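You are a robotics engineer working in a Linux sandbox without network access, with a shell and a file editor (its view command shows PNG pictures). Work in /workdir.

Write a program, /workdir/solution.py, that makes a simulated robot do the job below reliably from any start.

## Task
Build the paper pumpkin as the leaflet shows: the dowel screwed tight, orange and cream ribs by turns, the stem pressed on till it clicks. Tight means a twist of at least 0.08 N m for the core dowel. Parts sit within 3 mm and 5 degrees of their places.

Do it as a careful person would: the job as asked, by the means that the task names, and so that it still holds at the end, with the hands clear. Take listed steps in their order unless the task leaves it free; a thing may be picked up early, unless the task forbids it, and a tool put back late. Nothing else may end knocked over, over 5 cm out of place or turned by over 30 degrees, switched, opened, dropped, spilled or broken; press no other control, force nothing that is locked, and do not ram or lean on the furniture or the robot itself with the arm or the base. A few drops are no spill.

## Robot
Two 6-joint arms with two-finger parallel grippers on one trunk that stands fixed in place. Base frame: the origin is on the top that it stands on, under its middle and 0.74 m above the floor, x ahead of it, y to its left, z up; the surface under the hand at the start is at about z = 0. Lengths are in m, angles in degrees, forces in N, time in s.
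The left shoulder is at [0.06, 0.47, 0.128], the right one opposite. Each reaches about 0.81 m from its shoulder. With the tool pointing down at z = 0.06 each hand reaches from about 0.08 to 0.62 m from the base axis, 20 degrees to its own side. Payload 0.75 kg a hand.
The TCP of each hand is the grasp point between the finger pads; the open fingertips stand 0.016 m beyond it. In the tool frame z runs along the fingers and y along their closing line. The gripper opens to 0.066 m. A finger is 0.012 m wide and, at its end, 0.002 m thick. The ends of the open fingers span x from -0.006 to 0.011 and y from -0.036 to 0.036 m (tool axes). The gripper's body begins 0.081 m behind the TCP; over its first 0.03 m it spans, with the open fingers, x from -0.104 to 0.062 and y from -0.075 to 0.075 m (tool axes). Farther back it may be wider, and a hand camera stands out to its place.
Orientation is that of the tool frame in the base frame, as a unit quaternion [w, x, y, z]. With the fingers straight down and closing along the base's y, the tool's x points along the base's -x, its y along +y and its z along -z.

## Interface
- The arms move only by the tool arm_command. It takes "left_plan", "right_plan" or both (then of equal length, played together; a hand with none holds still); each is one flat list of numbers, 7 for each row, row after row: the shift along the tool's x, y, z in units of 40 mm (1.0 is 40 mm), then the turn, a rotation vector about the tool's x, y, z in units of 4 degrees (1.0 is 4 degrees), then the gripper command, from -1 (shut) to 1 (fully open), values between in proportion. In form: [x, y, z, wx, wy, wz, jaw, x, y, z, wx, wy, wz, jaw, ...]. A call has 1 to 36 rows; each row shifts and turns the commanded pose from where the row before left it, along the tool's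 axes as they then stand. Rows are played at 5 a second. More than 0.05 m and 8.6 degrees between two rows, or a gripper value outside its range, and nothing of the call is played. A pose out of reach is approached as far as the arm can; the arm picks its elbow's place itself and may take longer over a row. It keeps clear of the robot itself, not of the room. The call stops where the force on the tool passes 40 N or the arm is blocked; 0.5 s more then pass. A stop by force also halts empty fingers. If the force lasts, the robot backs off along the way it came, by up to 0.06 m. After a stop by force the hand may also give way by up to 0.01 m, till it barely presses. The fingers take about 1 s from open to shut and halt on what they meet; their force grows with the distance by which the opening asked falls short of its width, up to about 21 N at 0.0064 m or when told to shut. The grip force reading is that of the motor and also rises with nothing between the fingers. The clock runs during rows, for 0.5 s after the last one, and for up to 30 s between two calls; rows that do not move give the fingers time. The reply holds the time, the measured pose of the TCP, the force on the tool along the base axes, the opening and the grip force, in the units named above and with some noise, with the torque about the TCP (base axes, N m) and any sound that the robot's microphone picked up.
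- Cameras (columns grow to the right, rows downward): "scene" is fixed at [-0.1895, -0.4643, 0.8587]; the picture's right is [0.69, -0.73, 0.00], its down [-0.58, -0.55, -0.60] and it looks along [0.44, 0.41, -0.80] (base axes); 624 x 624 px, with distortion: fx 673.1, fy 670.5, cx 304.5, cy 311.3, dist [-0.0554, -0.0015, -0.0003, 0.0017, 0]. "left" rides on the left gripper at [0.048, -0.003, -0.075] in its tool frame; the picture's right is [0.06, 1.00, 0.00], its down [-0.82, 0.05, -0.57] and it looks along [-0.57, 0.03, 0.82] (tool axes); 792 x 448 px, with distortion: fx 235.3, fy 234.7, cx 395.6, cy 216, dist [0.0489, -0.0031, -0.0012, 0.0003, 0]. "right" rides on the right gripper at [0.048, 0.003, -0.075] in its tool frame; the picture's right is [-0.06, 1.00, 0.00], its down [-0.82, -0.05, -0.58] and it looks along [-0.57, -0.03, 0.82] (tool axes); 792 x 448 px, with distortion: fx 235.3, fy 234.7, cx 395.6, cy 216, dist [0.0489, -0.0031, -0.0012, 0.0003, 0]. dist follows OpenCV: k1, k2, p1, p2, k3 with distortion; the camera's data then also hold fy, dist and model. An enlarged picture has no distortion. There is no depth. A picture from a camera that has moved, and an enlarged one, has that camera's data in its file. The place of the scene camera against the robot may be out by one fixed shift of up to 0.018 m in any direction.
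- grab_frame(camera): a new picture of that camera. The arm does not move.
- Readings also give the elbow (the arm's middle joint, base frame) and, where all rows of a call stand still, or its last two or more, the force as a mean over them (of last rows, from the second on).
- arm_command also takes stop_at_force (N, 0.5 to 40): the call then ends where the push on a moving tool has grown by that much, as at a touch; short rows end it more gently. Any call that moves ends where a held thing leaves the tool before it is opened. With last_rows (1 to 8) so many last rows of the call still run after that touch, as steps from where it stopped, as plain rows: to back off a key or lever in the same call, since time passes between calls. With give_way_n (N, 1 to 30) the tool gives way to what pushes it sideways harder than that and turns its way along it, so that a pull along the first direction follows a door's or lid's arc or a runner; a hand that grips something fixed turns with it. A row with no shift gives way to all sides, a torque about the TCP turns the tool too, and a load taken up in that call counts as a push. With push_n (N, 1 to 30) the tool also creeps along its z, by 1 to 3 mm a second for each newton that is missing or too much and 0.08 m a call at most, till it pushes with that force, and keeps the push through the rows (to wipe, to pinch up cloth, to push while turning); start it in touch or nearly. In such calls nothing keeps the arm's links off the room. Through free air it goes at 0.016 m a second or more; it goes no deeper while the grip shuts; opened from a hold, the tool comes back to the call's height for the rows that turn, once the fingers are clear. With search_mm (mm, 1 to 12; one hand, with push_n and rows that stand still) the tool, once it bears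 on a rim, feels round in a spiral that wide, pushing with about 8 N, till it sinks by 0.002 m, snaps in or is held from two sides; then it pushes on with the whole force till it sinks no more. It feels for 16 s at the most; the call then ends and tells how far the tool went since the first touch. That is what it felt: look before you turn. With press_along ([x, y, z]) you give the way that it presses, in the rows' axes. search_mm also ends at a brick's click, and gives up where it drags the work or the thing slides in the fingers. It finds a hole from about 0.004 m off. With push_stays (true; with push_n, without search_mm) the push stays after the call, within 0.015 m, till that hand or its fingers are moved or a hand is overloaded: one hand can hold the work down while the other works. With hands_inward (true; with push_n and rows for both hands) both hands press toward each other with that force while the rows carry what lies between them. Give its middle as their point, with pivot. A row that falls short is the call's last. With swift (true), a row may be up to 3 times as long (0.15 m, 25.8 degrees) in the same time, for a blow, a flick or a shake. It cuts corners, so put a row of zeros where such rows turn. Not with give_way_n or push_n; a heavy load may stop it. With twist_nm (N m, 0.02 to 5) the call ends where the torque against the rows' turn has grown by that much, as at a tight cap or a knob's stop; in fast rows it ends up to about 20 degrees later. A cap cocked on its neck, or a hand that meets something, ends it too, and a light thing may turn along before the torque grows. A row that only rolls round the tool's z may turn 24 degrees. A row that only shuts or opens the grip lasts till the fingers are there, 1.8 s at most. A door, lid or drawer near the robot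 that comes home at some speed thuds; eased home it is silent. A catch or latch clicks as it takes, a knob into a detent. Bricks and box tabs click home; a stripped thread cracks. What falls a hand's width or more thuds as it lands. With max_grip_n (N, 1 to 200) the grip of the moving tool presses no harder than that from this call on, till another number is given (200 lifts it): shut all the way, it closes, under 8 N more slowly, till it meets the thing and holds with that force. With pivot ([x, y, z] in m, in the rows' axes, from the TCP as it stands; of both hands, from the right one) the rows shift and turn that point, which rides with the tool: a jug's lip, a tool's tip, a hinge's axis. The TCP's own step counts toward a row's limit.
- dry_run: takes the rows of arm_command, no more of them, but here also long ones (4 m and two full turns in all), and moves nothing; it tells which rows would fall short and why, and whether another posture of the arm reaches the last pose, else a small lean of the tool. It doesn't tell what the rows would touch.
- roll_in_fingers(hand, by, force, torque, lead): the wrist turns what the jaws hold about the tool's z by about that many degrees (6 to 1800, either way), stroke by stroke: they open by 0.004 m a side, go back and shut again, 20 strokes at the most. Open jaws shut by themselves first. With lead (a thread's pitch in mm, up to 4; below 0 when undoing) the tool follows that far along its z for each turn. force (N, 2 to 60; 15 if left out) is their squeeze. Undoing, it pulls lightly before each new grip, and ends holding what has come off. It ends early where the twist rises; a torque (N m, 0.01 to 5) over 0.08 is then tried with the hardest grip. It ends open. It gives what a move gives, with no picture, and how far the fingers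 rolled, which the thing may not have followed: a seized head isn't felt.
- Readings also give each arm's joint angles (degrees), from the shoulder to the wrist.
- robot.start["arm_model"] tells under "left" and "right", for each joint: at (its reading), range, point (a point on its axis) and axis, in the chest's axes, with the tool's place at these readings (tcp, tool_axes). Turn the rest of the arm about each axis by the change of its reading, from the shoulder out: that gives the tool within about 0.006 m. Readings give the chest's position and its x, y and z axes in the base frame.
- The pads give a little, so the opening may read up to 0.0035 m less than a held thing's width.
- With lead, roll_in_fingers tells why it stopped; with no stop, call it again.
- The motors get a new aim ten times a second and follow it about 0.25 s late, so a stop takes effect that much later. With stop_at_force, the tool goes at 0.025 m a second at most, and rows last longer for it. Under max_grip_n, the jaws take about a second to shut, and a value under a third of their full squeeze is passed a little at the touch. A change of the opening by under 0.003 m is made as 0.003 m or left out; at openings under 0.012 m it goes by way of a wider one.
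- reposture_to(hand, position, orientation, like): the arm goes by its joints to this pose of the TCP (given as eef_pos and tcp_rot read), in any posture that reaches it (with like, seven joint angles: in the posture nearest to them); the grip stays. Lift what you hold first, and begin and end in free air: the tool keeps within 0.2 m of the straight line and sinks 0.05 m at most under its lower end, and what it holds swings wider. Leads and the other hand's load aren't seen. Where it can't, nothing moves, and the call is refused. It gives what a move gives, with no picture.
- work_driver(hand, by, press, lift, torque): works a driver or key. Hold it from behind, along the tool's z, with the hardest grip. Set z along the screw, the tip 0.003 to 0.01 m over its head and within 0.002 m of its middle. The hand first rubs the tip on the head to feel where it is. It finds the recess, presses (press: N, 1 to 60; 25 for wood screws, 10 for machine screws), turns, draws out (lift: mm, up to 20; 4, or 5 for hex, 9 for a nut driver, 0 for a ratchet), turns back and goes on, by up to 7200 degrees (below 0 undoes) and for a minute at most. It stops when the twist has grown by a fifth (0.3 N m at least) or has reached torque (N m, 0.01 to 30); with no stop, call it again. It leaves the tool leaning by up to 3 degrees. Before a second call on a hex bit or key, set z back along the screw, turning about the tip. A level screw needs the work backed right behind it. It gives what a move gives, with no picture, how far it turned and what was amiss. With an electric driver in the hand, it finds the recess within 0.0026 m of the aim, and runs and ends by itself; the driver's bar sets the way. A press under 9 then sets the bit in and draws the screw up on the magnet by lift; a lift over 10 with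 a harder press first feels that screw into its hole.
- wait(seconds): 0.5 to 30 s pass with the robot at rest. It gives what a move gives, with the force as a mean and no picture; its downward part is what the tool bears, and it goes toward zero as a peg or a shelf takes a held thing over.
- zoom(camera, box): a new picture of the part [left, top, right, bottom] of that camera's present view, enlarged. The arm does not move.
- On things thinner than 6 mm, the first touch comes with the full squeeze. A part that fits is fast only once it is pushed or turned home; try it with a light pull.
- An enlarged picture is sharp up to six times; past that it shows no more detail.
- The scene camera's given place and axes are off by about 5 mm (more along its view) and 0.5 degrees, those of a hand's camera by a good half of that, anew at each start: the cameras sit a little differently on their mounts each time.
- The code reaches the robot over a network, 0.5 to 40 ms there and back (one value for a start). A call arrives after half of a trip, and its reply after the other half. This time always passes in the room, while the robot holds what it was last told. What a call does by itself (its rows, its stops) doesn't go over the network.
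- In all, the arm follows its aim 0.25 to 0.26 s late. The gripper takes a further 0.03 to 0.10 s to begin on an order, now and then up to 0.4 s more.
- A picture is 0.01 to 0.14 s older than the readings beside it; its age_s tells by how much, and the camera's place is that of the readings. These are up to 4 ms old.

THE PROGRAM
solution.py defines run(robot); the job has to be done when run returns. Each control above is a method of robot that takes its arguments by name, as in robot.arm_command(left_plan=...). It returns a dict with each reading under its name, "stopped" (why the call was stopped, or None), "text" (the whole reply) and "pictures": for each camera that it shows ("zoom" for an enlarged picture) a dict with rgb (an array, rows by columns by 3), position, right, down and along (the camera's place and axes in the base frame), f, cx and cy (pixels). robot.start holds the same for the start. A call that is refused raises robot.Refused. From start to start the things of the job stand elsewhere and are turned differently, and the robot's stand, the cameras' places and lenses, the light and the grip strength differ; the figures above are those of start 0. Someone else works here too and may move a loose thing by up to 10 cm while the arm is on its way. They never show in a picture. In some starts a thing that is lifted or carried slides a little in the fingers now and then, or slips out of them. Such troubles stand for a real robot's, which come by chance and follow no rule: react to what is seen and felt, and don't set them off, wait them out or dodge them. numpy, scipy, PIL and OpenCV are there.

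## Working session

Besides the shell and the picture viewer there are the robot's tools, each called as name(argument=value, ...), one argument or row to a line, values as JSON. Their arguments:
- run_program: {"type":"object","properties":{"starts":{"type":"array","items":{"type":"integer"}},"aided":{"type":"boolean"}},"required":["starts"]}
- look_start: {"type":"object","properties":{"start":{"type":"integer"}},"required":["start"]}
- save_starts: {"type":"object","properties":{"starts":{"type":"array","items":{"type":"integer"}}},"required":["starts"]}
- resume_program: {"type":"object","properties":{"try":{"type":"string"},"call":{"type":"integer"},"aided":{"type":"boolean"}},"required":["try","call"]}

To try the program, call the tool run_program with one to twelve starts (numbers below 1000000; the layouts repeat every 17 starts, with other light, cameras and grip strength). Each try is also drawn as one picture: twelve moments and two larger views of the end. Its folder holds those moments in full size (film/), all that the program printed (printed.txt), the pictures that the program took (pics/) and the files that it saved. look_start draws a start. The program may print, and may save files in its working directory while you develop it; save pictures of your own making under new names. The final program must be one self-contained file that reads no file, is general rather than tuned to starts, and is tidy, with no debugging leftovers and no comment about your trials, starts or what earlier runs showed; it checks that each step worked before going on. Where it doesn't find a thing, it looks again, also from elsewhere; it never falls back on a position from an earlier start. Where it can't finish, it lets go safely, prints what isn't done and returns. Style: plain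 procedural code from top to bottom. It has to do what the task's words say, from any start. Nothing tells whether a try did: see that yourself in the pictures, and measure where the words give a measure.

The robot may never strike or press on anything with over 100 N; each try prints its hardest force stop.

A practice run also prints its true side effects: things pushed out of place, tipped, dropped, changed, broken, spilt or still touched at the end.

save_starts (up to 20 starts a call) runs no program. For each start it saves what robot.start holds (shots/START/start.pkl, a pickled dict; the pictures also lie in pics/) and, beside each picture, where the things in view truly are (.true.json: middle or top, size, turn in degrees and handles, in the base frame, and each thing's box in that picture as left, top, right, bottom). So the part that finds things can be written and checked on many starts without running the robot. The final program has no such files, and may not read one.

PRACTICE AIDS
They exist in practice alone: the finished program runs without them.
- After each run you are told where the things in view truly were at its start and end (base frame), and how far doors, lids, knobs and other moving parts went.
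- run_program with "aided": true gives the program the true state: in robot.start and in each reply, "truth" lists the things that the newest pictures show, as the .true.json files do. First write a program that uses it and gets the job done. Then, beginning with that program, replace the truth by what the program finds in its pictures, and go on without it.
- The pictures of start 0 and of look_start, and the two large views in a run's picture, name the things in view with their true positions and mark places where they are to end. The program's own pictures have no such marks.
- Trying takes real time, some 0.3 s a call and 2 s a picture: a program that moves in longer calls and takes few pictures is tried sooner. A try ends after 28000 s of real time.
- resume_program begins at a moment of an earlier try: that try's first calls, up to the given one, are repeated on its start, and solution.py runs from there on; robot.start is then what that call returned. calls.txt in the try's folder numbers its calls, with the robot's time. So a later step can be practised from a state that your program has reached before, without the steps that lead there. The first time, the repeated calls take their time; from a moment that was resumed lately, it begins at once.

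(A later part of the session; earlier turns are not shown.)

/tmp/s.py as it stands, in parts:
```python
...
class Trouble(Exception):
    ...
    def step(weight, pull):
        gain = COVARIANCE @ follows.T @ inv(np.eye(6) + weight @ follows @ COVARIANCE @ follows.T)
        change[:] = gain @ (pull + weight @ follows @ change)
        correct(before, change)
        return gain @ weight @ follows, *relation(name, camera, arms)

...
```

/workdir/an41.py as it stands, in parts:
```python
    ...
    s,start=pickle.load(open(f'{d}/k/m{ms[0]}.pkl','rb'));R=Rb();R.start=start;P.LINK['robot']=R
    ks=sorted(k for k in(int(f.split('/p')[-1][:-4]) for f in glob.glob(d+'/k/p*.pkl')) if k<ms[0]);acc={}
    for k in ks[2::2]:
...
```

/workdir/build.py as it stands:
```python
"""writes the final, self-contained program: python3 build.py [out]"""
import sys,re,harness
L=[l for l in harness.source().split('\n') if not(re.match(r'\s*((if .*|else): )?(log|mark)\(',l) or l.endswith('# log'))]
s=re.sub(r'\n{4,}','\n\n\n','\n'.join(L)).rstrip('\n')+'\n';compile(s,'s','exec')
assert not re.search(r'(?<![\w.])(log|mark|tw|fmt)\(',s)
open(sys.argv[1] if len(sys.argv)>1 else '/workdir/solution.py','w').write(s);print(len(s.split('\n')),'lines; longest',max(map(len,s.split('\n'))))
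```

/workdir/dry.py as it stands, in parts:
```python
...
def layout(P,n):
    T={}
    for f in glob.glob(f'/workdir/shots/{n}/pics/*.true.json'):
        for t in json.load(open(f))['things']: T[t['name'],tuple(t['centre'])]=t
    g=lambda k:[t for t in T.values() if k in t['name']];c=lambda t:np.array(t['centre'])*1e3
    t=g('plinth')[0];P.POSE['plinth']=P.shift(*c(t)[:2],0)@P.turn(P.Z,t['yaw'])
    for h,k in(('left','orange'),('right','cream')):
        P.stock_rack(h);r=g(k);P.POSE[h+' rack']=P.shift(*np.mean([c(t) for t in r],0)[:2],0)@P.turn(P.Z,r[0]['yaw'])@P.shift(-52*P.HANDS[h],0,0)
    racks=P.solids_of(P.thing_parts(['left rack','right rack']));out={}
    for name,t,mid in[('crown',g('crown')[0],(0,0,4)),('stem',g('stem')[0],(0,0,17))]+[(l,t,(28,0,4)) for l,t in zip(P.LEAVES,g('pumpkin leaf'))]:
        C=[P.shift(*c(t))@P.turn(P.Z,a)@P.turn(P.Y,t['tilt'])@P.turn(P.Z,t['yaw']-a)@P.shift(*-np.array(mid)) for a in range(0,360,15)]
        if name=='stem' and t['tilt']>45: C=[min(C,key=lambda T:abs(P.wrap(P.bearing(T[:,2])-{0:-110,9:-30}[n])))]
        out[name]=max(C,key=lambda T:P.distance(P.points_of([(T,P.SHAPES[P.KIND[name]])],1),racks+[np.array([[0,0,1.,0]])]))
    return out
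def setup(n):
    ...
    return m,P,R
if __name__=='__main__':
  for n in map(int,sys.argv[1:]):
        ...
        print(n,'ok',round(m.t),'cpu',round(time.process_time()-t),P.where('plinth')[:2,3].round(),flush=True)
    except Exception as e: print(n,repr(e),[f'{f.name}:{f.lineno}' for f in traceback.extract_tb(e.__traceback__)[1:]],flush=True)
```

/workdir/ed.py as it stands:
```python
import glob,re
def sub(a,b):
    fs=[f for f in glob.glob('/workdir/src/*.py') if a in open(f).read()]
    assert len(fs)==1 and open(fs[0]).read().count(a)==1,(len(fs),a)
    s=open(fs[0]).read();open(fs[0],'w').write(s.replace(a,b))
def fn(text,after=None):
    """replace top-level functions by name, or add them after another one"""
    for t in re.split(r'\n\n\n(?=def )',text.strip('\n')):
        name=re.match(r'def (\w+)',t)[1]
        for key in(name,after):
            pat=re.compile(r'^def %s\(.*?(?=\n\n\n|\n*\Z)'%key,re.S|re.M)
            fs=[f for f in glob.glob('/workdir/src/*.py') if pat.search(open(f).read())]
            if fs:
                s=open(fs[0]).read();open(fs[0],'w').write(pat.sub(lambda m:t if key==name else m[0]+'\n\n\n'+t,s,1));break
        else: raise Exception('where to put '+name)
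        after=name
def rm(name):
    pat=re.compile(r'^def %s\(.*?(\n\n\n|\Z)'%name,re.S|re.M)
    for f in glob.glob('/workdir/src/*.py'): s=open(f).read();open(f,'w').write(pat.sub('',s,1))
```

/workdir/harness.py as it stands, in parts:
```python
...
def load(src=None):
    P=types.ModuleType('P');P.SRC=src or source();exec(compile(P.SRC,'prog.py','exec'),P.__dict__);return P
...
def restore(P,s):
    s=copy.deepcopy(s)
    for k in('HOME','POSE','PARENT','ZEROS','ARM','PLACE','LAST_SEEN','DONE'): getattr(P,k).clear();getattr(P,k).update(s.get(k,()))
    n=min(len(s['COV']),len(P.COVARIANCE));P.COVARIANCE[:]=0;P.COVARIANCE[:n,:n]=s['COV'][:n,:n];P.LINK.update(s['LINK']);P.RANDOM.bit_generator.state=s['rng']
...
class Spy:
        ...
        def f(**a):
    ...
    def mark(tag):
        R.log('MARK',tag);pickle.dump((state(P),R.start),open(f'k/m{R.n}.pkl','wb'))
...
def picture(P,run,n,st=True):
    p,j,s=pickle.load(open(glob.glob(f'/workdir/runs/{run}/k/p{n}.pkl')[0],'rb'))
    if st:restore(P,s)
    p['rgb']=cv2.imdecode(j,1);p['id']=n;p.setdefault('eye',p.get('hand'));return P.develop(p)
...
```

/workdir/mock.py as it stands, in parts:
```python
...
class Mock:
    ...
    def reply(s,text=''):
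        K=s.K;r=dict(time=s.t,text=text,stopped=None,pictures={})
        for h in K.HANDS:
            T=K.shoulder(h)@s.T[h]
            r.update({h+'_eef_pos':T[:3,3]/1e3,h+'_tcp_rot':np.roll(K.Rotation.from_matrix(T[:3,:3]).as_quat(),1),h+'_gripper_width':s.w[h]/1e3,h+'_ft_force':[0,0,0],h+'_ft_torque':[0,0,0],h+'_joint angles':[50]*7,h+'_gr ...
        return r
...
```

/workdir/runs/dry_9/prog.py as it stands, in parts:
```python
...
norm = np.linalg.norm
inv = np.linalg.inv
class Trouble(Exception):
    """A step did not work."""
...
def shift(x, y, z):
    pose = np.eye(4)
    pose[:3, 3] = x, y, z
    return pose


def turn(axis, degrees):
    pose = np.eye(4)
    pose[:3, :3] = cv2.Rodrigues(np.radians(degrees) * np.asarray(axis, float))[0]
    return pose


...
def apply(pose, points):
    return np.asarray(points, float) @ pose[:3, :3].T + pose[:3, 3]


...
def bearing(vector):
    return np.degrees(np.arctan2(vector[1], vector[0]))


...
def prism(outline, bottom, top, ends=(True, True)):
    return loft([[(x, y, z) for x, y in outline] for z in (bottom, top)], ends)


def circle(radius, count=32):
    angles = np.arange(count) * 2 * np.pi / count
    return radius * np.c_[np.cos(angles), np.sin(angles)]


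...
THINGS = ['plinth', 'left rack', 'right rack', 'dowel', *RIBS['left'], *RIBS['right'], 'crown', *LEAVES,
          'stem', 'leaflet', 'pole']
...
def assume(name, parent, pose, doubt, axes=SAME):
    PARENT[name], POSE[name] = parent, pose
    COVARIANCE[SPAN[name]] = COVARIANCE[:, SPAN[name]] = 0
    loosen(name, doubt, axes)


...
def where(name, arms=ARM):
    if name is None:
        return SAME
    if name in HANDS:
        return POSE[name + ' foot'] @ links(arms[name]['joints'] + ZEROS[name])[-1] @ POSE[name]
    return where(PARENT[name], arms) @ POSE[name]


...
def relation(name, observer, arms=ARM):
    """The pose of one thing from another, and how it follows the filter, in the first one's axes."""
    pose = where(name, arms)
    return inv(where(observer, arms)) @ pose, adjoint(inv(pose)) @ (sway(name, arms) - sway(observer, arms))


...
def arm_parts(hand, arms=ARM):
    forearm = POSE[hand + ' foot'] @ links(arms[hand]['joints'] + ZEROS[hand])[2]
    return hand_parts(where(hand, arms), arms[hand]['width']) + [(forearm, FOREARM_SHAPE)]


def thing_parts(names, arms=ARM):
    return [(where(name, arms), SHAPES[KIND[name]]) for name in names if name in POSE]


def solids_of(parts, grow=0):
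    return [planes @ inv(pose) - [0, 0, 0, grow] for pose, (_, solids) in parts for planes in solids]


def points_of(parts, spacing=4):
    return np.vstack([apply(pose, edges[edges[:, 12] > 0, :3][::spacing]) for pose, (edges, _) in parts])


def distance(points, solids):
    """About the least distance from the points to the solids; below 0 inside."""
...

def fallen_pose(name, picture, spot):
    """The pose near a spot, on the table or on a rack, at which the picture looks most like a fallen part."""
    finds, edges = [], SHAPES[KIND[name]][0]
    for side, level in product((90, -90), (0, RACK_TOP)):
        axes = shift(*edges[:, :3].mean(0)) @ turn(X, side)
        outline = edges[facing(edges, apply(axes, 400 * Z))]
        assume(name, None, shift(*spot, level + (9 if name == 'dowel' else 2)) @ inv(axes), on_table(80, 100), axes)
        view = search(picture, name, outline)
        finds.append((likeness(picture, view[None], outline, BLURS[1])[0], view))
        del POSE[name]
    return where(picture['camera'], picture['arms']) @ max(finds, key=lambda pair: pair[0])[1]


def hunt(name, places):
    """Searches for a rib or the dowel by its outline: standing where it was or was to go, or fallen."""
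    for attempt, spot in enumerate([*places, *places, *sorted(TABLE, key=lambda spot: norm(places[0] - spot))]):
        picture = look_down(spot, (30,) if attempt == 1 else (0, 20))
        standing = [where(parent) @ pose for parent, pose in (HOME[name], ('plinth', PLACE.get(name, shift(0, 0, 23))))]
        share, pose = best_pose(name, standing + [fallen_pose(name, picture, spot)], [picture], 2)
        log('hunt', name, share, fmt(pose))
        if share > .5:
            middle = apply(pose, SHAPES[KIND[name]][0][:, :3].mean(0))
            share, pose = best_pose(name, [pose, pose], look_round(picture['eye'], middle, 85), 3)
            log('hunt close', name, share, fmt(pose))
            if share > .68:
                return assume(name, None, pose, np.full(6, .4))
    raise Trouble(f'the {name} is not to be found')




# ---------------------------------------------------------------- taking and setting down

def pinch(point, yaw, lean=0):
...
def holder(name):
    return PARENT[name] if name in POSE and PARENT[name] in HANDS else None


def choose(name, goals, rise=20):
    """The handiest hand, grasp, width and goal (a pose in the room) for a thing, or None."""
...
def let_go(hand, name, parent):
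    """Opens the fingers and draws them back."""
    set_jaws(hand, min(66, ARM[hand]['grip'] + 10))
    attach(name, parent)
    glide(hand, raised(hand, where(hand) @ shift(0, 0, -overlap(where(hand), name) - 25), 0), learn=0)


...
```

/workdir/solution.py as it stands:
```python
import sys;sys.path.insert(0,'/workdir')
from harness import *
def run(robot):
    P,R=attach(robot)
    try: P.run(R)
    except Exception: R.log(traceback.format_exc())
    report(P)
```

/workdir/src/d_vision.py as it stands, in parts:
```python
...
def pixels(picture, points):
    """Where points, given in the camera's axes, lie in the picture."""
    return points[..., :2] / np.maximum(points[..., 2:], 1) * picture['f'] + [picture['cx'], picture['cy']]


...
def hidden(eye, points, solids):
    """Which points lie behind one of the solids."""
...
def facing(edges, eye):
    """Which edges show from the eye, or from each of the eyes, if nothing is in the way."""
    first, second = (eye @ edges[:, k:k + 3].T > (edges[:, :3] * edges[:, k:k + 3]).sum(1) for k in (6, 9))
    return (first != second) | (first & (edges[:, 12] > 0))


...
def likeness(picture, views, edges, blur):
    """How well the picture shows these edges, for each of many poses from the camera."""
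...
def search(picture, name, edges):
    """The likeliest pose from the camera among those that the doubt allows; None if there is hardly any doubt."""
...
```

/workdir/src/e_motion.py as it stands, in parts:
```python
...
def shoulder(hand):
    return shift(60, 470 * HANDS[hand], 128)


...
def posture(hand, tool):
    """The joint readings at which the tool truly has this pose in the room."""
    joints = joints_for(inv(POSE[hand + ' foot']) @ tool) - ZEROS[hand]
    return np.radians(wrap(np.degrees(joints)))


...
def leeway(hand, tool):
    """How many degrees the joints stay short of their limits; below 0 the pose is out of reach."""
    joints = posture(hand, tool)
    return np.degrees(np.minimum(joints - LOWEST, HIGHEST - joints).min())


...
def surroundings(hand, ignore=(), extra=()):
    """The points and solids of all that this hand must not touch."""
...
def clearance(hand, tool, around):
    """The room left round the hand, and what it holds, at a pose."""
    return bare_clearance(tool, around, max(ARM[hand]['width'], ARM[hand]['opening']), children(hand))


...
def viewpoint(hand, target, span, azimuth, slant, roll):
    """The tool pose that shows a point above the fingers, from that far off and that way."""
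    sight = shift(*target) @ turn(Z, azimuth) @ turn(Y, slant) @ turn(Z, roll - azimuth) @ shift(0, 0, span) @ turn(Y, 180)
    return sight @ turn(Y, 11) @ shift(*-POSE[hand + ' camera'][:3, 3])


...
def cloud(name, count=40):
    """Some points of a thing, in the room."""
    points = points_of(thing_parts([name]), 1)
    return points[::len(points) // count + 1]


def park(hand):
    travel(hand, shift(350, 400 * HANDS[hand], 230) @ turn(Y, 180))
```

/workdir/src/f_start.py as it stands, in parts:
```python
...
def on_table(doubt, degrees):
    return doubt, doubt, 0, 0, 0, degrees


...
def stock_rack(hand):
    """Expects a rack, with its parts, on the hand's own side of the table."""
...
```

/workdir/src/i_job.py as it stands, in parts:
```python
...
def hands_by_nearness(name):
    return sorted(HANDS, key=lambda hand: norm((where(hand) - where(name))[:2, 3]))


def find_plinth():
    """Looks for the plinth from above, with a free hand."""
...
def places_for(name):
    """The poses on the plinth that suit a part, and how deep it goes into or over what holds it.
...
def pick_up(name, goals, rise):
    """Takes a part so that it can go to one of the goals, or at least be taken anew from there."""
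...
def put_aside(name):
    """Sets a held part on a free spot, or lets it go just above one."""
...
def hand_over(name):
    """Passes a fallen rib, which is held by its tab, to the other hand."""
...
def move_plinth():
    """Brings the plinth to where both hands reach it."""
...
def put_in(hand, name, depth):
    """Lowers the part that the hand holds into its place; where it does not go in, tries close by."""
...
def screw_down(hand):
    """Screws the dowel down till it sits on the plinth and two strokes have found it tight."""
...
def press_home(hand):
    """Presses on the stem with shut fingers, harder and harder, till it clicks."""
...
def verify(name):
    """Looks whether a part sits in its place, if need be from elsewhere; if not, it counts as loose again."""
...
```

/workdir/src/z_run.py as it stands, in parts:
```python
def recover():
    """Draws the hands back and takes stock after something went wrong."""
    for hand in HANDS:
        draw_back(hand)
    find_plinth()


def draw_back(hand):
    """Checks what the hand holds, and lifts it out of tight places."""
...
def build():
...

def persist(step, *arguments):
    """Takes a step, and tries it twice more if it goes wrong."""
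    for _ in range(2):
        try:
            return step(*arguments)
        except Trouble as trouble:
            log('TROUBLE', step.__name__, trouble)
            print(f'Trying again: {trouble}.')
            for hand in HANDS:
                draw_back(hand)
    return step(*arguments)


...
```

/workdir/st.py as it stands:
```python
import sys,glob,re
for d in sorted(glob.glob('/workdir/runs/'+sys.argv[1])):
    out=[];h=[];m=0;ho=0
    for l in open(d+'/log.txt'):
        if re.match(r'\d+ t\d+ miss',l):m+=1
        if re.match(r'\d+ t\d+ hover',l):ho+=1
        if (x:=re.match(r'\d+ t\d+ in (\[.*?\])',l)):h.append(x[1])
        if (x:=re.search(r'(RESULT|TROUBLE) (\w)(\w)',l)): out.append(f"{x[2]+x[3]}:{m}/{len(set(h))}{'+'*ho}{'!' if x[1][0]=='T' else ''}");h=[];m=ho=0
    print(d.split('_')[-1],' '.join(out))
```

View /workdir/v/a.png

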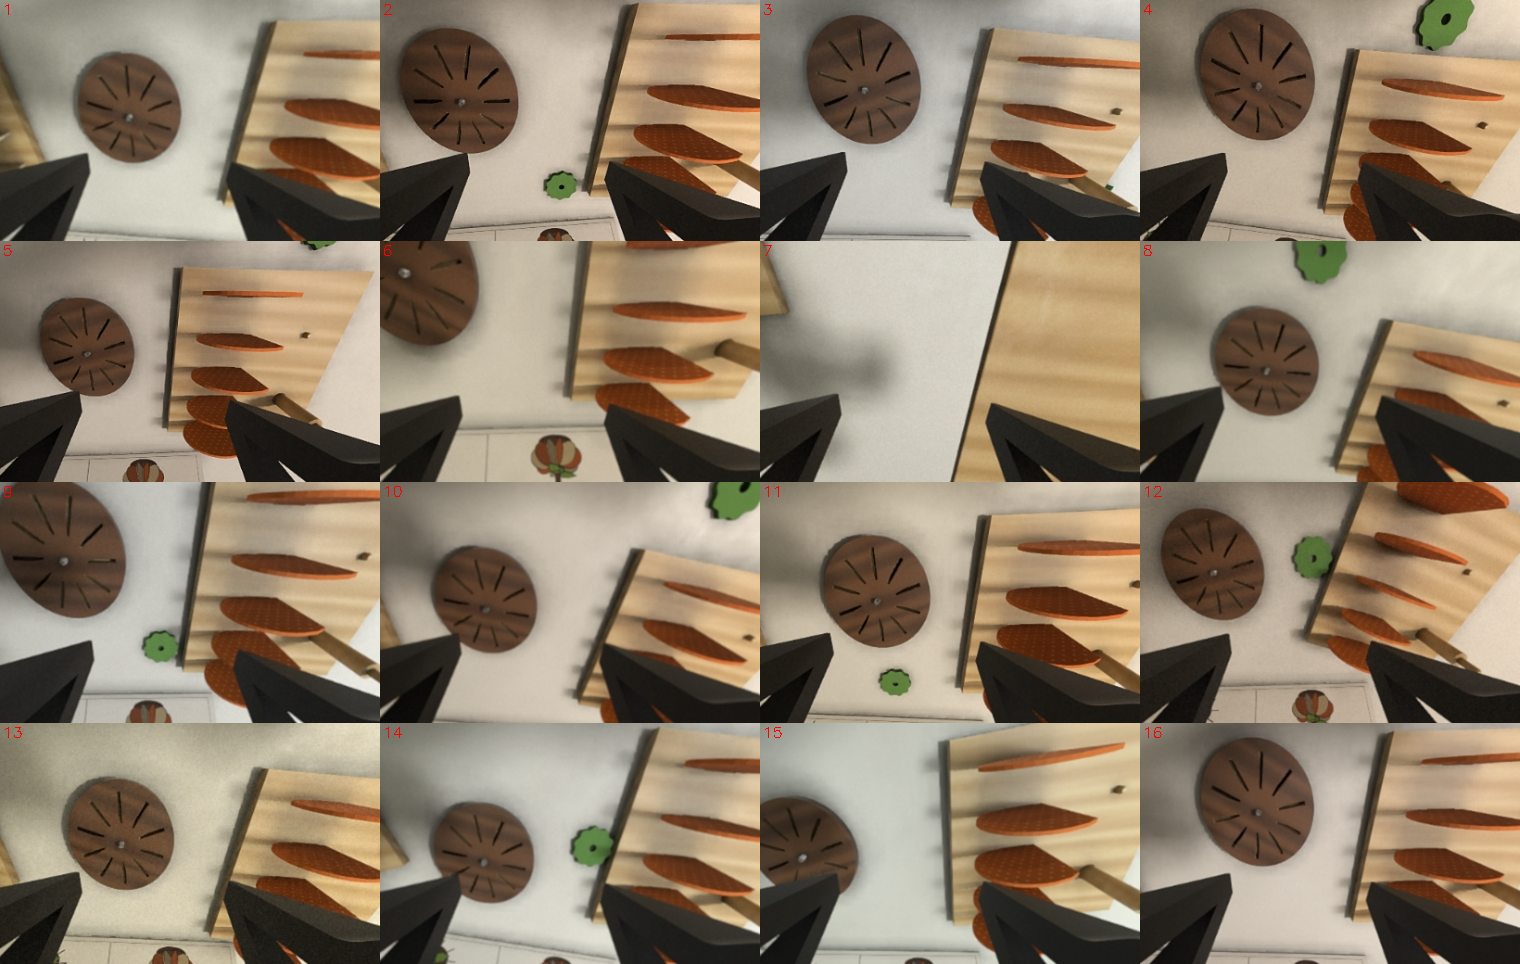

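```bash
cd /workdir && cat > /tmp/c.py <<'E'
import sys;sys.path.insert(0,'/workdir')
from harness import *
P=load();ims=[]
for st in range(200,217):
    d=f'/workdir/runs/{"048" if st<211 else "051"}_start{st}'
    ids=sorted(int(f.split('/p')[-1][:-4]) for f in glob.glob(d+'/k/p*.pkl'))[:60]
    restore(P,pickle.load(open(f'{d}/k/p{ids[-1]}.pkl','rb'))[2]);x=P.where('leaflet')[0,3]+12;best=(0,)
    F=P.shift(x,0,0)@P.turn(P.Y,20);u,v=np.meshgrid(np.linspace(-40,-240,300),np.linspace(125,-15,210));G=P.apply(F,np.dstack([0*u,u,v]))
    for n in ids:
        p,j,_=pickle.load(open(f'{d}/k/p{n}.pkl','rb'));C=P.where(p['eye']+' camera',p['arms']);Q=P.apply(P.inv(C),G[40:-30:14,60:-60:18]);U=P.pixels(p,Q)
        if Q[...,2].min()<20 or U.min()<0 or (U.reshape(-1,2).max(0)>[791,446]).any():continue
        hid=P.hidden(C[:3,3],G[40:-30:14,60:-60:18].reshape(-1,3),P.solids_of(P.thing_parts(P.THINGS[:-2])+P.arm_parts('left',p['arms'])[:2]+P.arm_parts('right',p['arms'])[:2])).mean()
        s=min(P.norm(U[0,0]-U[-1,0]),P.norm(U[0,0]-U[0,-1]))*(1-hid)**8/p['f']
        if s>best[0]:best=(s,j,P.pixels(p,P.apply(P.inv(C),G)))
    im=cv2.remap(cv2.imdecode(best[1],1)[...,::-1],np.float32(best[2]),None,cv2.INTER_CUBIC) if best[0] else np.ones((210,300,3),np.uint8)
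    im=np.clip(im*(225/np.percentile(im,90)),0,255).astype(np.uint8).copy();cv2.putText(im,str(st%17),(2,14),0,.5,(0,0,255),1);ims.append(im)
while len(ims)%5:ims.append(ims[0]*0)
cv2.imwrite('/workdir/v/a.png',np.vstack([np.hstack(ims[i:i+5]) for i in range(0,len(ims),5)]))
E
python3 /tmp/c.py
```

```text
(no output)
```

View /workdir/v/a.png

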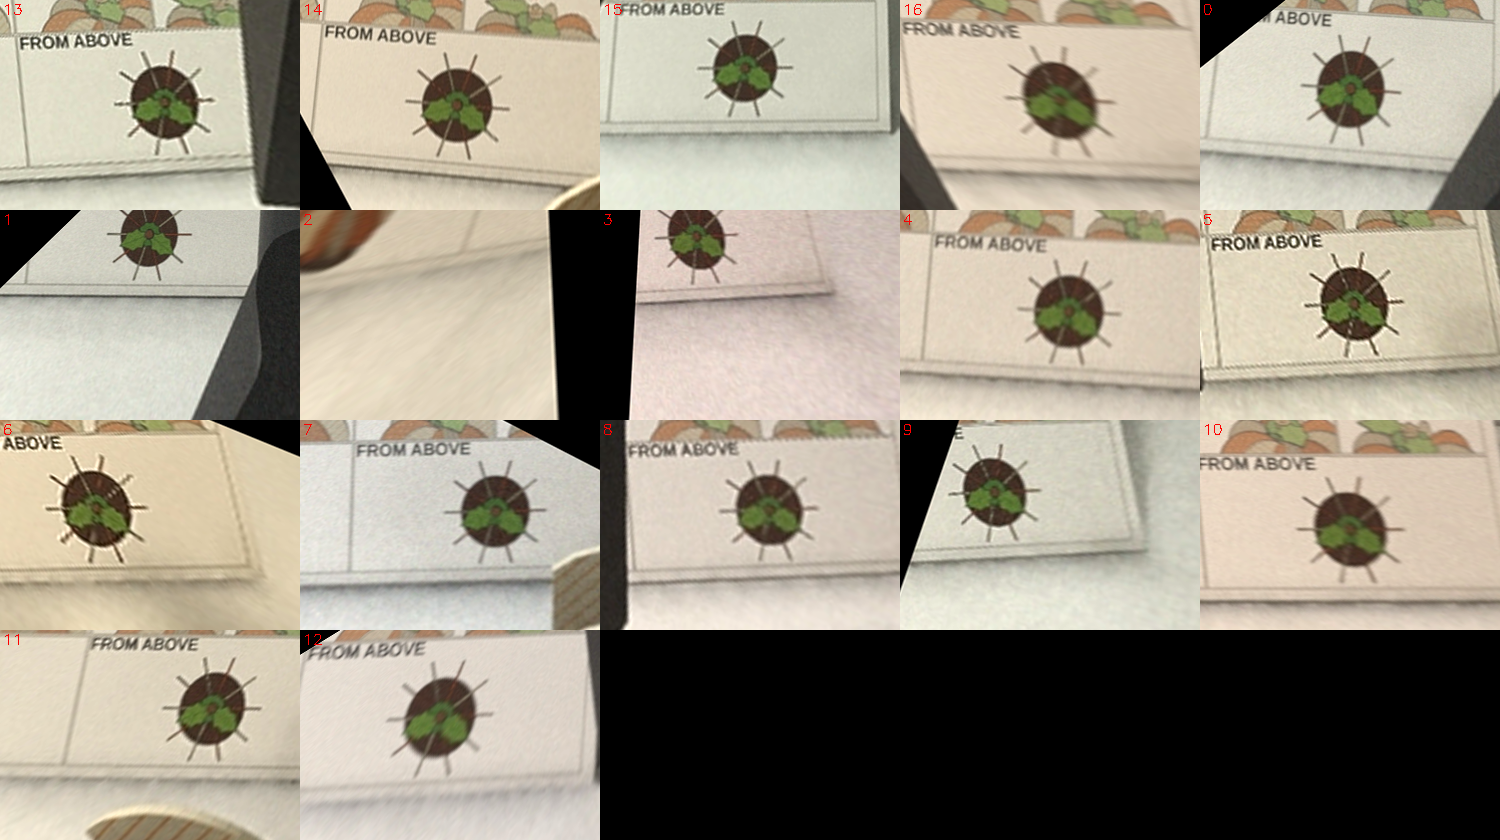

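```bash
cd /workdir && cat > dry3.py <<'E'
"""planning dry run on random layouts: dry3.py from to"""
import dry
from dry import *
def rest(P,name,xy,yaw,lying,rng,solids):
    pts=P.SHAPES[P.KIND[name]][0][::2,:3];c=np.array({'leaf':(22,0,5),'crown':(0,0,4),'stem':(0,0,17)}[P.KIND[name]]);best=(1e9,)
    for a in range(0,360,20):
        for t in([0] if name=='stem' else range(0,45,3)):
            T=P.shift(*xy,0)@P.turn(P.Z,a)@P.turn(P.Y,t)@P.turn(P.Z,yaw-a)@P.turn(P.Y,92*lying)@P.shift(*-c);Q=P.apply(T,pts)
            h=18*np.any([((np.c_[Q[:,:2],0*Q[:,0]+9]@s[:,:3].T+s[:,3]).max(1)<0) for s in solids],0);z=(h-Q[:,2]).max()
            if name=='stem' and 0<h.mean()<18: return None
            if z<best[0]:best=(z,P.shift(0,0,z)@T)
    return best[1]
def layout(P,n):
    rng=np.random.default_rng(SEED);U=rng.uniform
    while True:
        x0=U(0,70)
        for h,x,y,yaw in(('left',323+x0+U(-28,10),U(143,168),np.clip(rng.normal(-90,8),-110,-70)),('right',323+x0+U(-50,25),U(-265,-243),np.clip(rng.normal(-87,9),-110,-66))):
            P.stock_rack(h);P.POSE[h+' rack']=P.shift(x,y,0)@P.turn(P.Z,yaw)@P.shift(-52*P.HANDS[h],0,0)
        P.POSE['plinth']=P.shift(U(275,335)+x0,U(-78,-12),0)@P.turn(P.Z,U(0,36))
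        racks=P.solids_of(P.thing_parts(['left rack','right rack']))
        if P.distance(P.cloud('plinth',200),racks)>8:break
    out={'leaf 2':P.POSE['right rack']@P.shift(25,0,18)};fixed=P.thing_parts(P.RIBS['left']+P.RIBS['right']+['dowel','plinth'])+[(P.shoulder(h)@P.shift(0,0,-128),P.prism(P.circle(100,12),0,100)) for h in P.HANDS]
    for name,home,r in(('crown',P.apply(P.POSE['left rack'],[0,-45,0]),(90,200)),('leaf 1',P.apply(P.POSE['right rack'],[53,-70,0]),(0,130)),('stem',P.apply(P.POSE['right rack'],[53,70,0]),(30,130))):
        while True:
            T=rest(P,name,home[:2]+P.turn(P.Z,U(0,360))[:2,0]*U(*r),U(0,360),name=='stem' and U()<.3,rng,racks)
            if T is not None and P.distance(P.points_of([(T,P.SHAPES[P.KIND[name]])],1),P.solids_of(fixed+[(o,P.SHAPES[P.KIND[k]]) for k,o in out.items()]))>6 and (T[0,3]<P.points_of(P.thing_parts(['left rack','right rack']))[:,0].max()-10 or abs(T[1,3]+50)>245): out[name]=T;break
    return out
dry.layout=layout
def one(seed):
    global SEED;SEED=seed;os.environ['SEED']=str(seed);os.makedirs(f'/workdir/runs/rnd_{seed}',exist_ok=True);os.chdir(f'/workdir/runs/rnd_{seed}')
    m,P,R=setup(0);P.print=lambda *a:None
    for h in P.HANDS:P.park(h)
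    return m,P,R
if __name__=='__main__':
  for seed in(range(int(sys.argv[1]),int(sys.argv[2])) if len(sys.argv)==3 else map(int,sys.argv[1].split(','))):
    t=time.process_time();m,P,R=one(seed);L={k:fmt(P,P.where(k)) for k in('crown','leaf 1','stem')}
    try:
        P.build();log=open('log.txt').read()
        print(seed,'ok',*[k+str(log.count(' '+k+' ')) for k in('drag','aside','TROUBLE') if ' '+k+' ' in log],end='; ',flush=True)
    except Exception as e: print('\n',seed,repr(e),[f'{f.name}' for f in traceback.extract_tb(e.__traceback__)[2:]],[(k,L.get(k)) for g in P.STEPS for k in g if k not in P.DONE][0],flush=True)
E
(timeout 570 python3 dry3.py 0 16 > /tmp/d1 2>&1 & timeout 570 python3 dry3.py 100 116 > /tmp/d2 2>&1; wait; cat /tmp/d1 /tmp/d2)
```

```text
 0 Trouble('the dowel does not get tight') ['mount', 'screw_down'] ('dowel', None)

 1 Trouble('the dowel does not get tight') ['mount', 'screw_down'] ('dowel', None)

 2 Trouble('the dowel does not get tight') ['mount', 'screw_down'] ('dowel', None)

 3 Trouble('the dowel does not get tight') ['mount', 'screw_down'] ('dowel', None)

 4 Trouble('the dowel does not get tight') ['mount', 'screw_down'] ('dowel', None)

 5 Trouble('the dowel does not get tight') ['mount', 'screw_down'] ('dowel', None)

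 6 Trouble('the dowel does not get tight') ['mount', 'screw_down'] ('dowel', None)

 7 Trouble('the dowel does not get tight') ['mount', 'screw_down'] ('dowel', None)

 8 Trouble('the dowel does not get tight') ['mount', 'screw_down'] ('dowel', None)

 9 Trouble('the dowel does not get tight') ['mount', 'screw_down'] ('dowel', None)

 10 Trouble('the dowel does not get tight') ['mount', 'screw_down'] ('dowel', None)

 100 Trouble('the dowel does not get tight') ['mount', 'screw_down'] ('dowel', None)

 101 Trouble('the dowel does not get tight') ['mount', 'screw_down'] ('dowel', None)

 102 Trouble('the dowel does not get tight') ['mount', 'screw_down'] ('dowel', None)

 103 Trouble('the dowel does not get tight') ['mount', 'screw_down'] ('dowel', None)

 104 Trouble('the dowel does not get tight') ['mount', 'screw_down'] ('dowel', None)

 105 Trouble('the dowel does not get tight') ['mount', 'screw_down'] ('dowel', None)

 106 Trouble('the dowel does not get tight') ['mount', 'screw_down'] ('dowel', None)

 107 Trouble('the dowel does not get tight') ['mount', 'screw_down'] ('dowel', None)

 108 Trouble('the dowel does not get tight') ['mount', 'screw_down'] ('dowel', None)

 109 Trouble('the dowel does not get tight') ['mount', 'screw_down'] ('dowel', None)

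 110 Trouble('the dowel does not get tight') ['mount', 'screw_down'] ('dowel', None)
```

```bash
cd /workdir && sed -i "s/h+'_ft_torque':\[0,0,0\]/h+'_ft_torque':[0,0,.15]/" mock.py; (timeout 570 python3 dry3.py 0 20 > /tmp/d1 2>&1 & timeout 570 python3 dry3.py 100 120 > /tmp/d2 2>&1; wait; cat /tmp/d1 /tmp/d2)
```

```text
0 ok; 1 ok aside1; 2 ok; 3 ok; 4 ok aside1; 5 ok aside1; 6 ok; 7 ok; 8 ok; 9 ok; 10 ok; 11 ok; 12 ok; 13 ok; 14 ok aside1; 15 ok; 100 ok aside1; 101 ok; 102 ok; 103 ok; 104 ok; 105 ok aside1; 106 ok aside1; 107 ok; 108 ok; 109 ok; 110 ok; 111 ok; 112 ok; 113 ok; 114 ok drag1; 115 ok aside1; 
```

```bash
cd /workdir; (python3 dry3.py 200 260 > /tmp/d1 2>&1 & python3 dry3.py 300 360 > /tmp/d2 2>&1; wait; cat /tmp/d1 /tmp/d2 | sed -E 's/[0-9]+ ok( aside1)?; /./g')
```

```text
Still running in the background as job /tmp/bash_jobs.1000/2c343b2205f3 (pid 10276).
```

```bash
cat /tmp/bash_jobs.1000/2c343b2205f3/stdout
```

```text
......206 ok drag1; ...210 ok drag1; ....215 ok drag1; .............229 ok drag1; ..232 ok drag1; 233 ok drag1; 234 ok drag1; 235 ok drag1 aside1; .................253 ok drag1; .......301 ok drag1; ......308 ok drag1; .............322 ok drag1 aside1; .324 ok drag1 aside1; 325 ok drag1 TROUBLE1; ..328 ok drag1; .............342 ok drag1 aside1; .344 ok drag1; ....349 ok drag1; .........359 ok drag1; 
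```

```bash
cd /workdir && grep -l -i "crack" runs/04*/log.txt runs/05*/log.txt; for d in runs/043* runs/048* runs/051*; do x=$(grep -E "^[0-9]+ t[0-9]+ plan " $d/log.txt | sed -E 's/^[0-9]+ t[0-9]+ plan (.*) (left|right) .*/\1/' | uniq -d | tr '\n' ','); [ -n "$x" ] && echo -n "${d#runs/}:$x$(grep -c ' aside ' $d/log.txt)  "; done; echo; cat runs/048*/log.txt runs/051*/log.txt | grep TEXT | sed -E 's/^[0-9]+ t[0-9]+ TEXT //; s/[0-9.]+/N/g' | sort | uniq -c | sort -rn | cut -c1-210 | head -20; python3 st.py '051*' | sed -E 's/ [a-z]+:(1\/1|0\/0)( |$)/ /g; s/ [a-z]+:(1\/1|0\/0)( |$)/ /g'
```

```text
043_start21:leaf 2,1  043_start36:leaf 2,1  048_start200:crown,1  048_start202:crown,1  048_start207:leaf 1,0  051_start215:leaf 2,0  051_start5030:crown,1  
    315 arm_command stops so far: N
     46 arm_command stopped in row N (left hand): the torque grew by the amount asked; the commanded pose is now the measured one
     23 arm_command heard: snap
      5 reposture_to stops so far: N
      2 arm_command stops so far: N / stopped in row N (left hand): the torque grew by the amount asked; the commanded pose is now the measured one
      1 arm_command stops so far: N / stopped in row N (left hand): the arm was blocked; the commanded pose is now the measured one
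      1 arm_command heard: snap / stops so far: N
start211 do:2/1 or:1/2+ or:2/1 cr:1/3++ cr:1/1+ le:1/1 le:0/0
start212 do:4/1 or:1/2+ or:1/2+ or:2/1 cr:1/2+ cr:1/1 st:1/2+ 
start213 do:2/1 or:1/2+ cr:1/1 cr:1/3++ cr:2/1 st:0/0 
start214 do:2/1 or:1/3++ or:1/2+ cr:1/1 cr:1/4+++ cr:1/2+ st:2/1 
start215 do:2/1 or:1/1 or:1/2+ cr:1/2+ le:1/1 le:3/1 st:1/2+ le:0/0 le:0/0 le:0/0 
start216 do:3/1 or:1/1 cr:1/1+ cr:1/1 st:1/1 le:0/0 
start5015 do:3/1 or:2/1 or:1/1 cr:1/2+ cr:1/1 st:1/1 
start5016 do:2/1 or:1/2+ or:1/1 cr:1/3++ cr:1/2+ le:1/1 le:0/0
start5019 do:2/1 or:1/3++ or:1/1 cr:2/3++ cr:1/2+ cr:1/2+ cr:1/1+ st:0/0 
start5024 do:2/1 or:1/1 cr:1/2+ cr:1/6+++++ le:1/1 le:0/0 
start5029 do:3/1 or:1/2+ cr:1/3++ le:1/1 le:0/0 
start5030 do:3/1 or:1/2+ cr:1/5++++ cr:1/1+ cr:0/0 le:1/1 st:3/1 
```

```bash
cd /workdir && cat > scr.sh <<'E'
for d in runs/$1; do s=${d#runs/}; echo "${s#*start}: $(python3 lg.py $s | sed -n '/ hold /,/done dowel/p' | grep -E "stroke|torque \[|stop at" | sed -E 's/.*stroke \[[^ ]+ [^ ]+ ([^ ]+) .*yaw ([^ ]+) .*\] \[[^ ]+ [^ ]+ ([^ .]+).*\]/z\1,y\2,f\3/; s/.*stop at ([^ .]+)[^ ]* \[[^ ]+ [^ ]+ ([^ ]+)\] .*/S\1(\2)/; s/.*torque \[[^ ]+ [^ ]+ ([^ ]+)\] .*/T\1/' | tr '\n' ' ' | sed -E 's/^([^S]* )([^S ]+ S)/\2/')"; done
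E
sh scr.sh '051*'; for d in runs/051*; do echo -n "${d#*start}: $(grep -E "^[0-9]+ t[0-9]+ press " $d/log.txt | tail -1 | sed -E 's/.*press ([0-9]+) \[ *[^ ]+ +[^ ]+ +([^] ]+).*/\1,\2/') "; done
```

```text
211: z20.9,y-33.8,f7 S80(-10) T19 z20.2,y-31.5,f18 S-5(-14) T17 z20.3,y-31.8,f18 
212: z20.5,y16.3,f6 S63(-13) T11 z20.3,y15.8,f16 S-12(-12) T23 z20.2,y12.7,f15 
213: z21.0,y-13.8,f13 S54(-16) T23 z20.5,y-15.2,f7 S-18(-14) T19 z20.3,y-14.5,f13 
214: z21.1,y14.9,f16 S71(-17) T20 z20.4,y14.4,f18 S-16(-5) T24 z20.3,y16.6,f13 
215: z20.9,y4.9,f7 S79(-6) T22 z20.4,y3.5,f15 S-19(-13) T13 z20.8,y2.7,f15 
216: z21.0,y-1.8,f19 S52(-11) T21 z20.5,y-3.2,f19 S-14(-9) T23 z20.4,y-0.7,f14 
5015: z20.9,y1.9,f14 S65(-19) T19 z20.4,y0.9,f14 S-16(-18) T20 z20.5,y-1.1,f14 
5016: z21.2,y5.3,f9 S57(-15) T27 z20.9,y0.5,f5 S-19(-17) T25 z20.8,y0.4,f17 
5019: z21.0,y-2.4,f15 S50(-15) T10 z20.5,y-3.2,f15 S-18(-16) T13 z20.4,y-3.6,f17 
5024: z21.1,y22.8,f5 S78(2) T24 z20.5,y25.2,f5 S-15(0) T12 z20.5,y26.6,f14 
5029: z21.0,y9.3,f17 S48(-14) T20 z20.5,y9.1,f19 S-19(-14) T19 z20.4,y7.7,f15 
5030: z21,y7.0,f16 S53(-13) T16 z20.4,y6.5,f11 S-17(-14) T17 z20.5,y5.4,f17 
211: 18,16.1 212: 18,12.5 213: 18,10.6 214: 14,10.8 215: 14,13.9 216: 18,9.6 5015: 22,20.2 5016: 30,22.3 5019: 14,10.1 5024: 22,13.2 5029: 22,16.2 5030: 14,16.9 
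```

```bash
cd /workdir && cp -r src src_old8 && python3 - <<'E'
from ed import *
fn('''
def fallen_pose(name, picture, spot):
    """The pose near a spot, on the table or on a rack, at which the picture looks most like a fallen part."""
    finds, edges = [], SHAPES[KIND[name]][0]
    for side, level in product((90, -90, 0) if name == 'dowel' else (90, -90), (0, RACK_TOP)):
        axes = shift(*edges[:, :3].mean(0)) @ turn(X, side)
        outline = edges[facing(edges, apply(axes, where(picture['camera'])[:3, 3] - [*spot, level]))]
        height = level - apply(inv(axes), edges[:, :3])[:, 2].min()
        assume(name, None, shift(*spot, height) @ inv(axes), on_table(80, 100 if side else 0), axes)
        view = search(picture, name, outline)
        finds.append((likeness(picture, view[None], outline, BLURS[1])[0], view))
        del POSE[name]
    return where(picture['camera'], picture['arms']) @ max(finds, key=lambda pair: pair[0])[1]


def telling_view(hand, names, boldness):
    """Of some free views of these things, the one whose picture is least certain."""
    around, views = surroundings(hand), []
    for _ in range(5000):
        name = names[RANDOM.integers(len(names))]
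        target = apply(where(name), [0, 0, 30])
        home = bearing(shoulder(hand)[:3, 3] - target)
        spin = boldness * RANDOM.uniform(-1, 1, 2)
        tool = viewpoint(hand, target, RANDOM.uniform(270, 370), home + 150 * spin[0], RANDOM.uniform(5, 42),
                         home + 180 + 170 * spin[1])
        if leeway(hand, tool) > 4 and abs(posture(hand, tool)[3]) < 1 and clearance(hand, tool, around) > 35:
            follows = relation(name, hand + ' camera', {hand: {'joints': posture(hand, tool)}})[1]
            doubt = np.sqrt(np.diag(follows @ COVARIANCE @ follows.T) @ [1, 1, 1, 1e4, 1e4, 1e4])
            views.append((doubt / (6 + abs(posture(hand, tool) - ARM[hand]['joints']).max()), tool))
        if len(views) == 12:
            return max(views, key=lambda pair: pair[0])[1]
    raise Trouble(f'the {hand} hand finds no place to look from')
''')
fn('''
def bring(name):
    """Takes a part and sets it in its place; if the grip suits no place, makes ready for a better one."""
    places, depth = places_for(name)
    if not holder(name):
        move_plinth()
        pick_up(name, where('plinth') @ places, depth + 12)
        mark('held ' + name)
    plan = choose(name, where('plinth') @ places, depth + 8)
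    if not plan:
        move_plinth()
        plan = choose(name, where('plinth') @ places, depth + 8)
    if plan:
        hand, _, _, goal = plan
        PLACE[name], LINK['clicked'] = inv(where('plinth')) @ goal, False
        put_in(hand, name, depth)
        let_go(hand, name, 'plinth')
        mark('in ' + name)
    elif KIND[name] == 'rib':
        hand_over(name)
    else:
        put_aside(name)


def mount(name):
    """Does what is still to be done for one part."""
    for _ in range(4):
        if PARENT.get(name) != 'plinth':
            bring(name)
    if PARENT.get(name) != 'plinth':
        raise Trouble(f'no grip suits the {name}')
    verify(name)
    if name == 'dowel':
        screw_down('left')
    if name == 'stem':
        press_home(hands_by_nearness(name)[0])
    DONE.add(name)
    mark('done ' + name)
''',after='verify')
fn('''
def persist(step, *arguments):
    """Takes a step, and tries it twice more if it goes wrong."""
    for _ in range(2):
        try:
            return step(*arguments)
        except Trouble as trouble:
            log('TROUBLE', step.__name__, trouble)
            print(f'Trying again: {trouble}.')
            recover(look=step is straighten_leaves)
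    return step(*arguments)
''')
rm('recover')
fn('''
def recover(look=True):
    """Draws the hands back after something went wrong, and looks where the plinth is now."""
    for hand in HANDS:
        draw_back(hand)
    if look:
        find_plinth()
''',after='draw_back')
E
python3 build.py /tmp/t.py; awk 'length>120{print FILENAME":"NR": "$0}' /tmp/t.py | cut -c1-200; python3 -m pyflakes /tmp/t.py 2>&1 | head; grep -n "^# ---" /tmp/t.py; python3 - <<'E'
import ast,re
s=open('/tmp/t.py').read();t=ast.parse(s)
print('no doc:',[f.name for f in t.body if isinstance(f,ast.FunctionDef) and not ast.get_docstring(f)])
names=[f.name for f in t.body if isinstance(f,ast.FunctionDef)]+[n.id for a in t.body if isinstance(a,ast.Assign) for x in a.targets for n in ast.walk(x) if isinstance(n,ast.Name)]
print('unused:',[n for n in names if len(re.findall(r'\b'+n+r'\b',s))<2])
E
```

```text
1899 lines; longest 129
/tmp/t.py:480:     match = (field[..., 0] * (down ** 2 - right ** 2) - field[..., 1] * 2 * right * down) / (right ** 2 + down ** 2 + 1e-9)
/tmp/t.py:504:         draws = best[:, None] + RANDOM.normal(size=(len(best), 20, 6)) * .5 * np.minimum(np.minimum(sizes, 1), blur / sizes)
/tmp/t.py:573:     assume(rib, 'plinth', PLACE[rib] @ about(TAB_MIDDLE, turn(X, lean)), (.4, .15, .05, 1.5, .05, .4), shift(*TAB_MIDDLE))
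/tmp/t.py:623:     LINK.update(reply=reply, stale=False, clicked=LINK['clicked'] or 'snap' in reply['text'] or 'click' in reply['text'])
/tmp/t.py:687:         reply = note(LINK['robot'].arm_command(**{hand + '_plan': np.ravel(rows[first:first + 36]).tolist()}, **options))
/tmp/t.py:826:     sight = shift(*target) @ turn(Z, azimuth) @ turn(Y, slant) @ turn(Z, roll - azimuth) @ shift(0, 0, span) @ turn(Y, 180)
/tmp/t.py:1172:         return [(abs(lean) / 12 + (kind == 'leaf' and yaw % 180 != 0), top @ pinch([0, 0, 2 + abs(lean) / 16], yaw, lean), width)
/tmp/t.py:1453: MEETINGS = [shift(230, 0, 230) @ turn(X, lean) @ turn(Z, yaw) @ shift(*-TAB_MIDDLE) for lean in (45, -45) for yaw in (0, 180)]
python3.13: No module named pyflakes
23:# ---------------------------------------------------------------- poses
79:# ---------------------------------------------------------------- arm geometry
110:# ---------------------------------------------------------------- shapes
218:# ---------------------------------------------------------------- what is known
332:# ---------------------------------------------------------------- seeing
603:# ---------------------------------------------------------------- moving
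861:# ---------------------------------------------------------------- getting to know the arms and the table
960:# ---------------------------------------------------------------- finding loose things
1148:# ---------------------------------------------------------------- taking and setting down
1384:# ---------------------------------------------------------------- watching the pumpkin
1451:# ---------------------------------------------------------------- building
no doc: ['shift', 'turn', 'twist', 'adjoint', 'apply', 'unit', 'bearing', 'tilt', 'wrap', 'about', 'edge', 'solid', 'prism', 'circle', 'rectangle', 'box', 'lathe', 'moved', 'join', 'assume', 'forget', 'snapshot', 'recall', 'children', 'family', 'where', 'hand_parts', 'arm_parts', 'thing_parts', 'solids_of', 'points_of', 'lens_pose', 'survey', 'shoulder', 'within_limits', 'tool_at', 'aim_at_reading', 'close_up', 'park', 'on_table', 'begin', 'nearest_hand', 'holder', 'attach', 'holding', 'hands_by_nearness', 'look_for', 'roll_to', 'build', 'run']
unused: []
```

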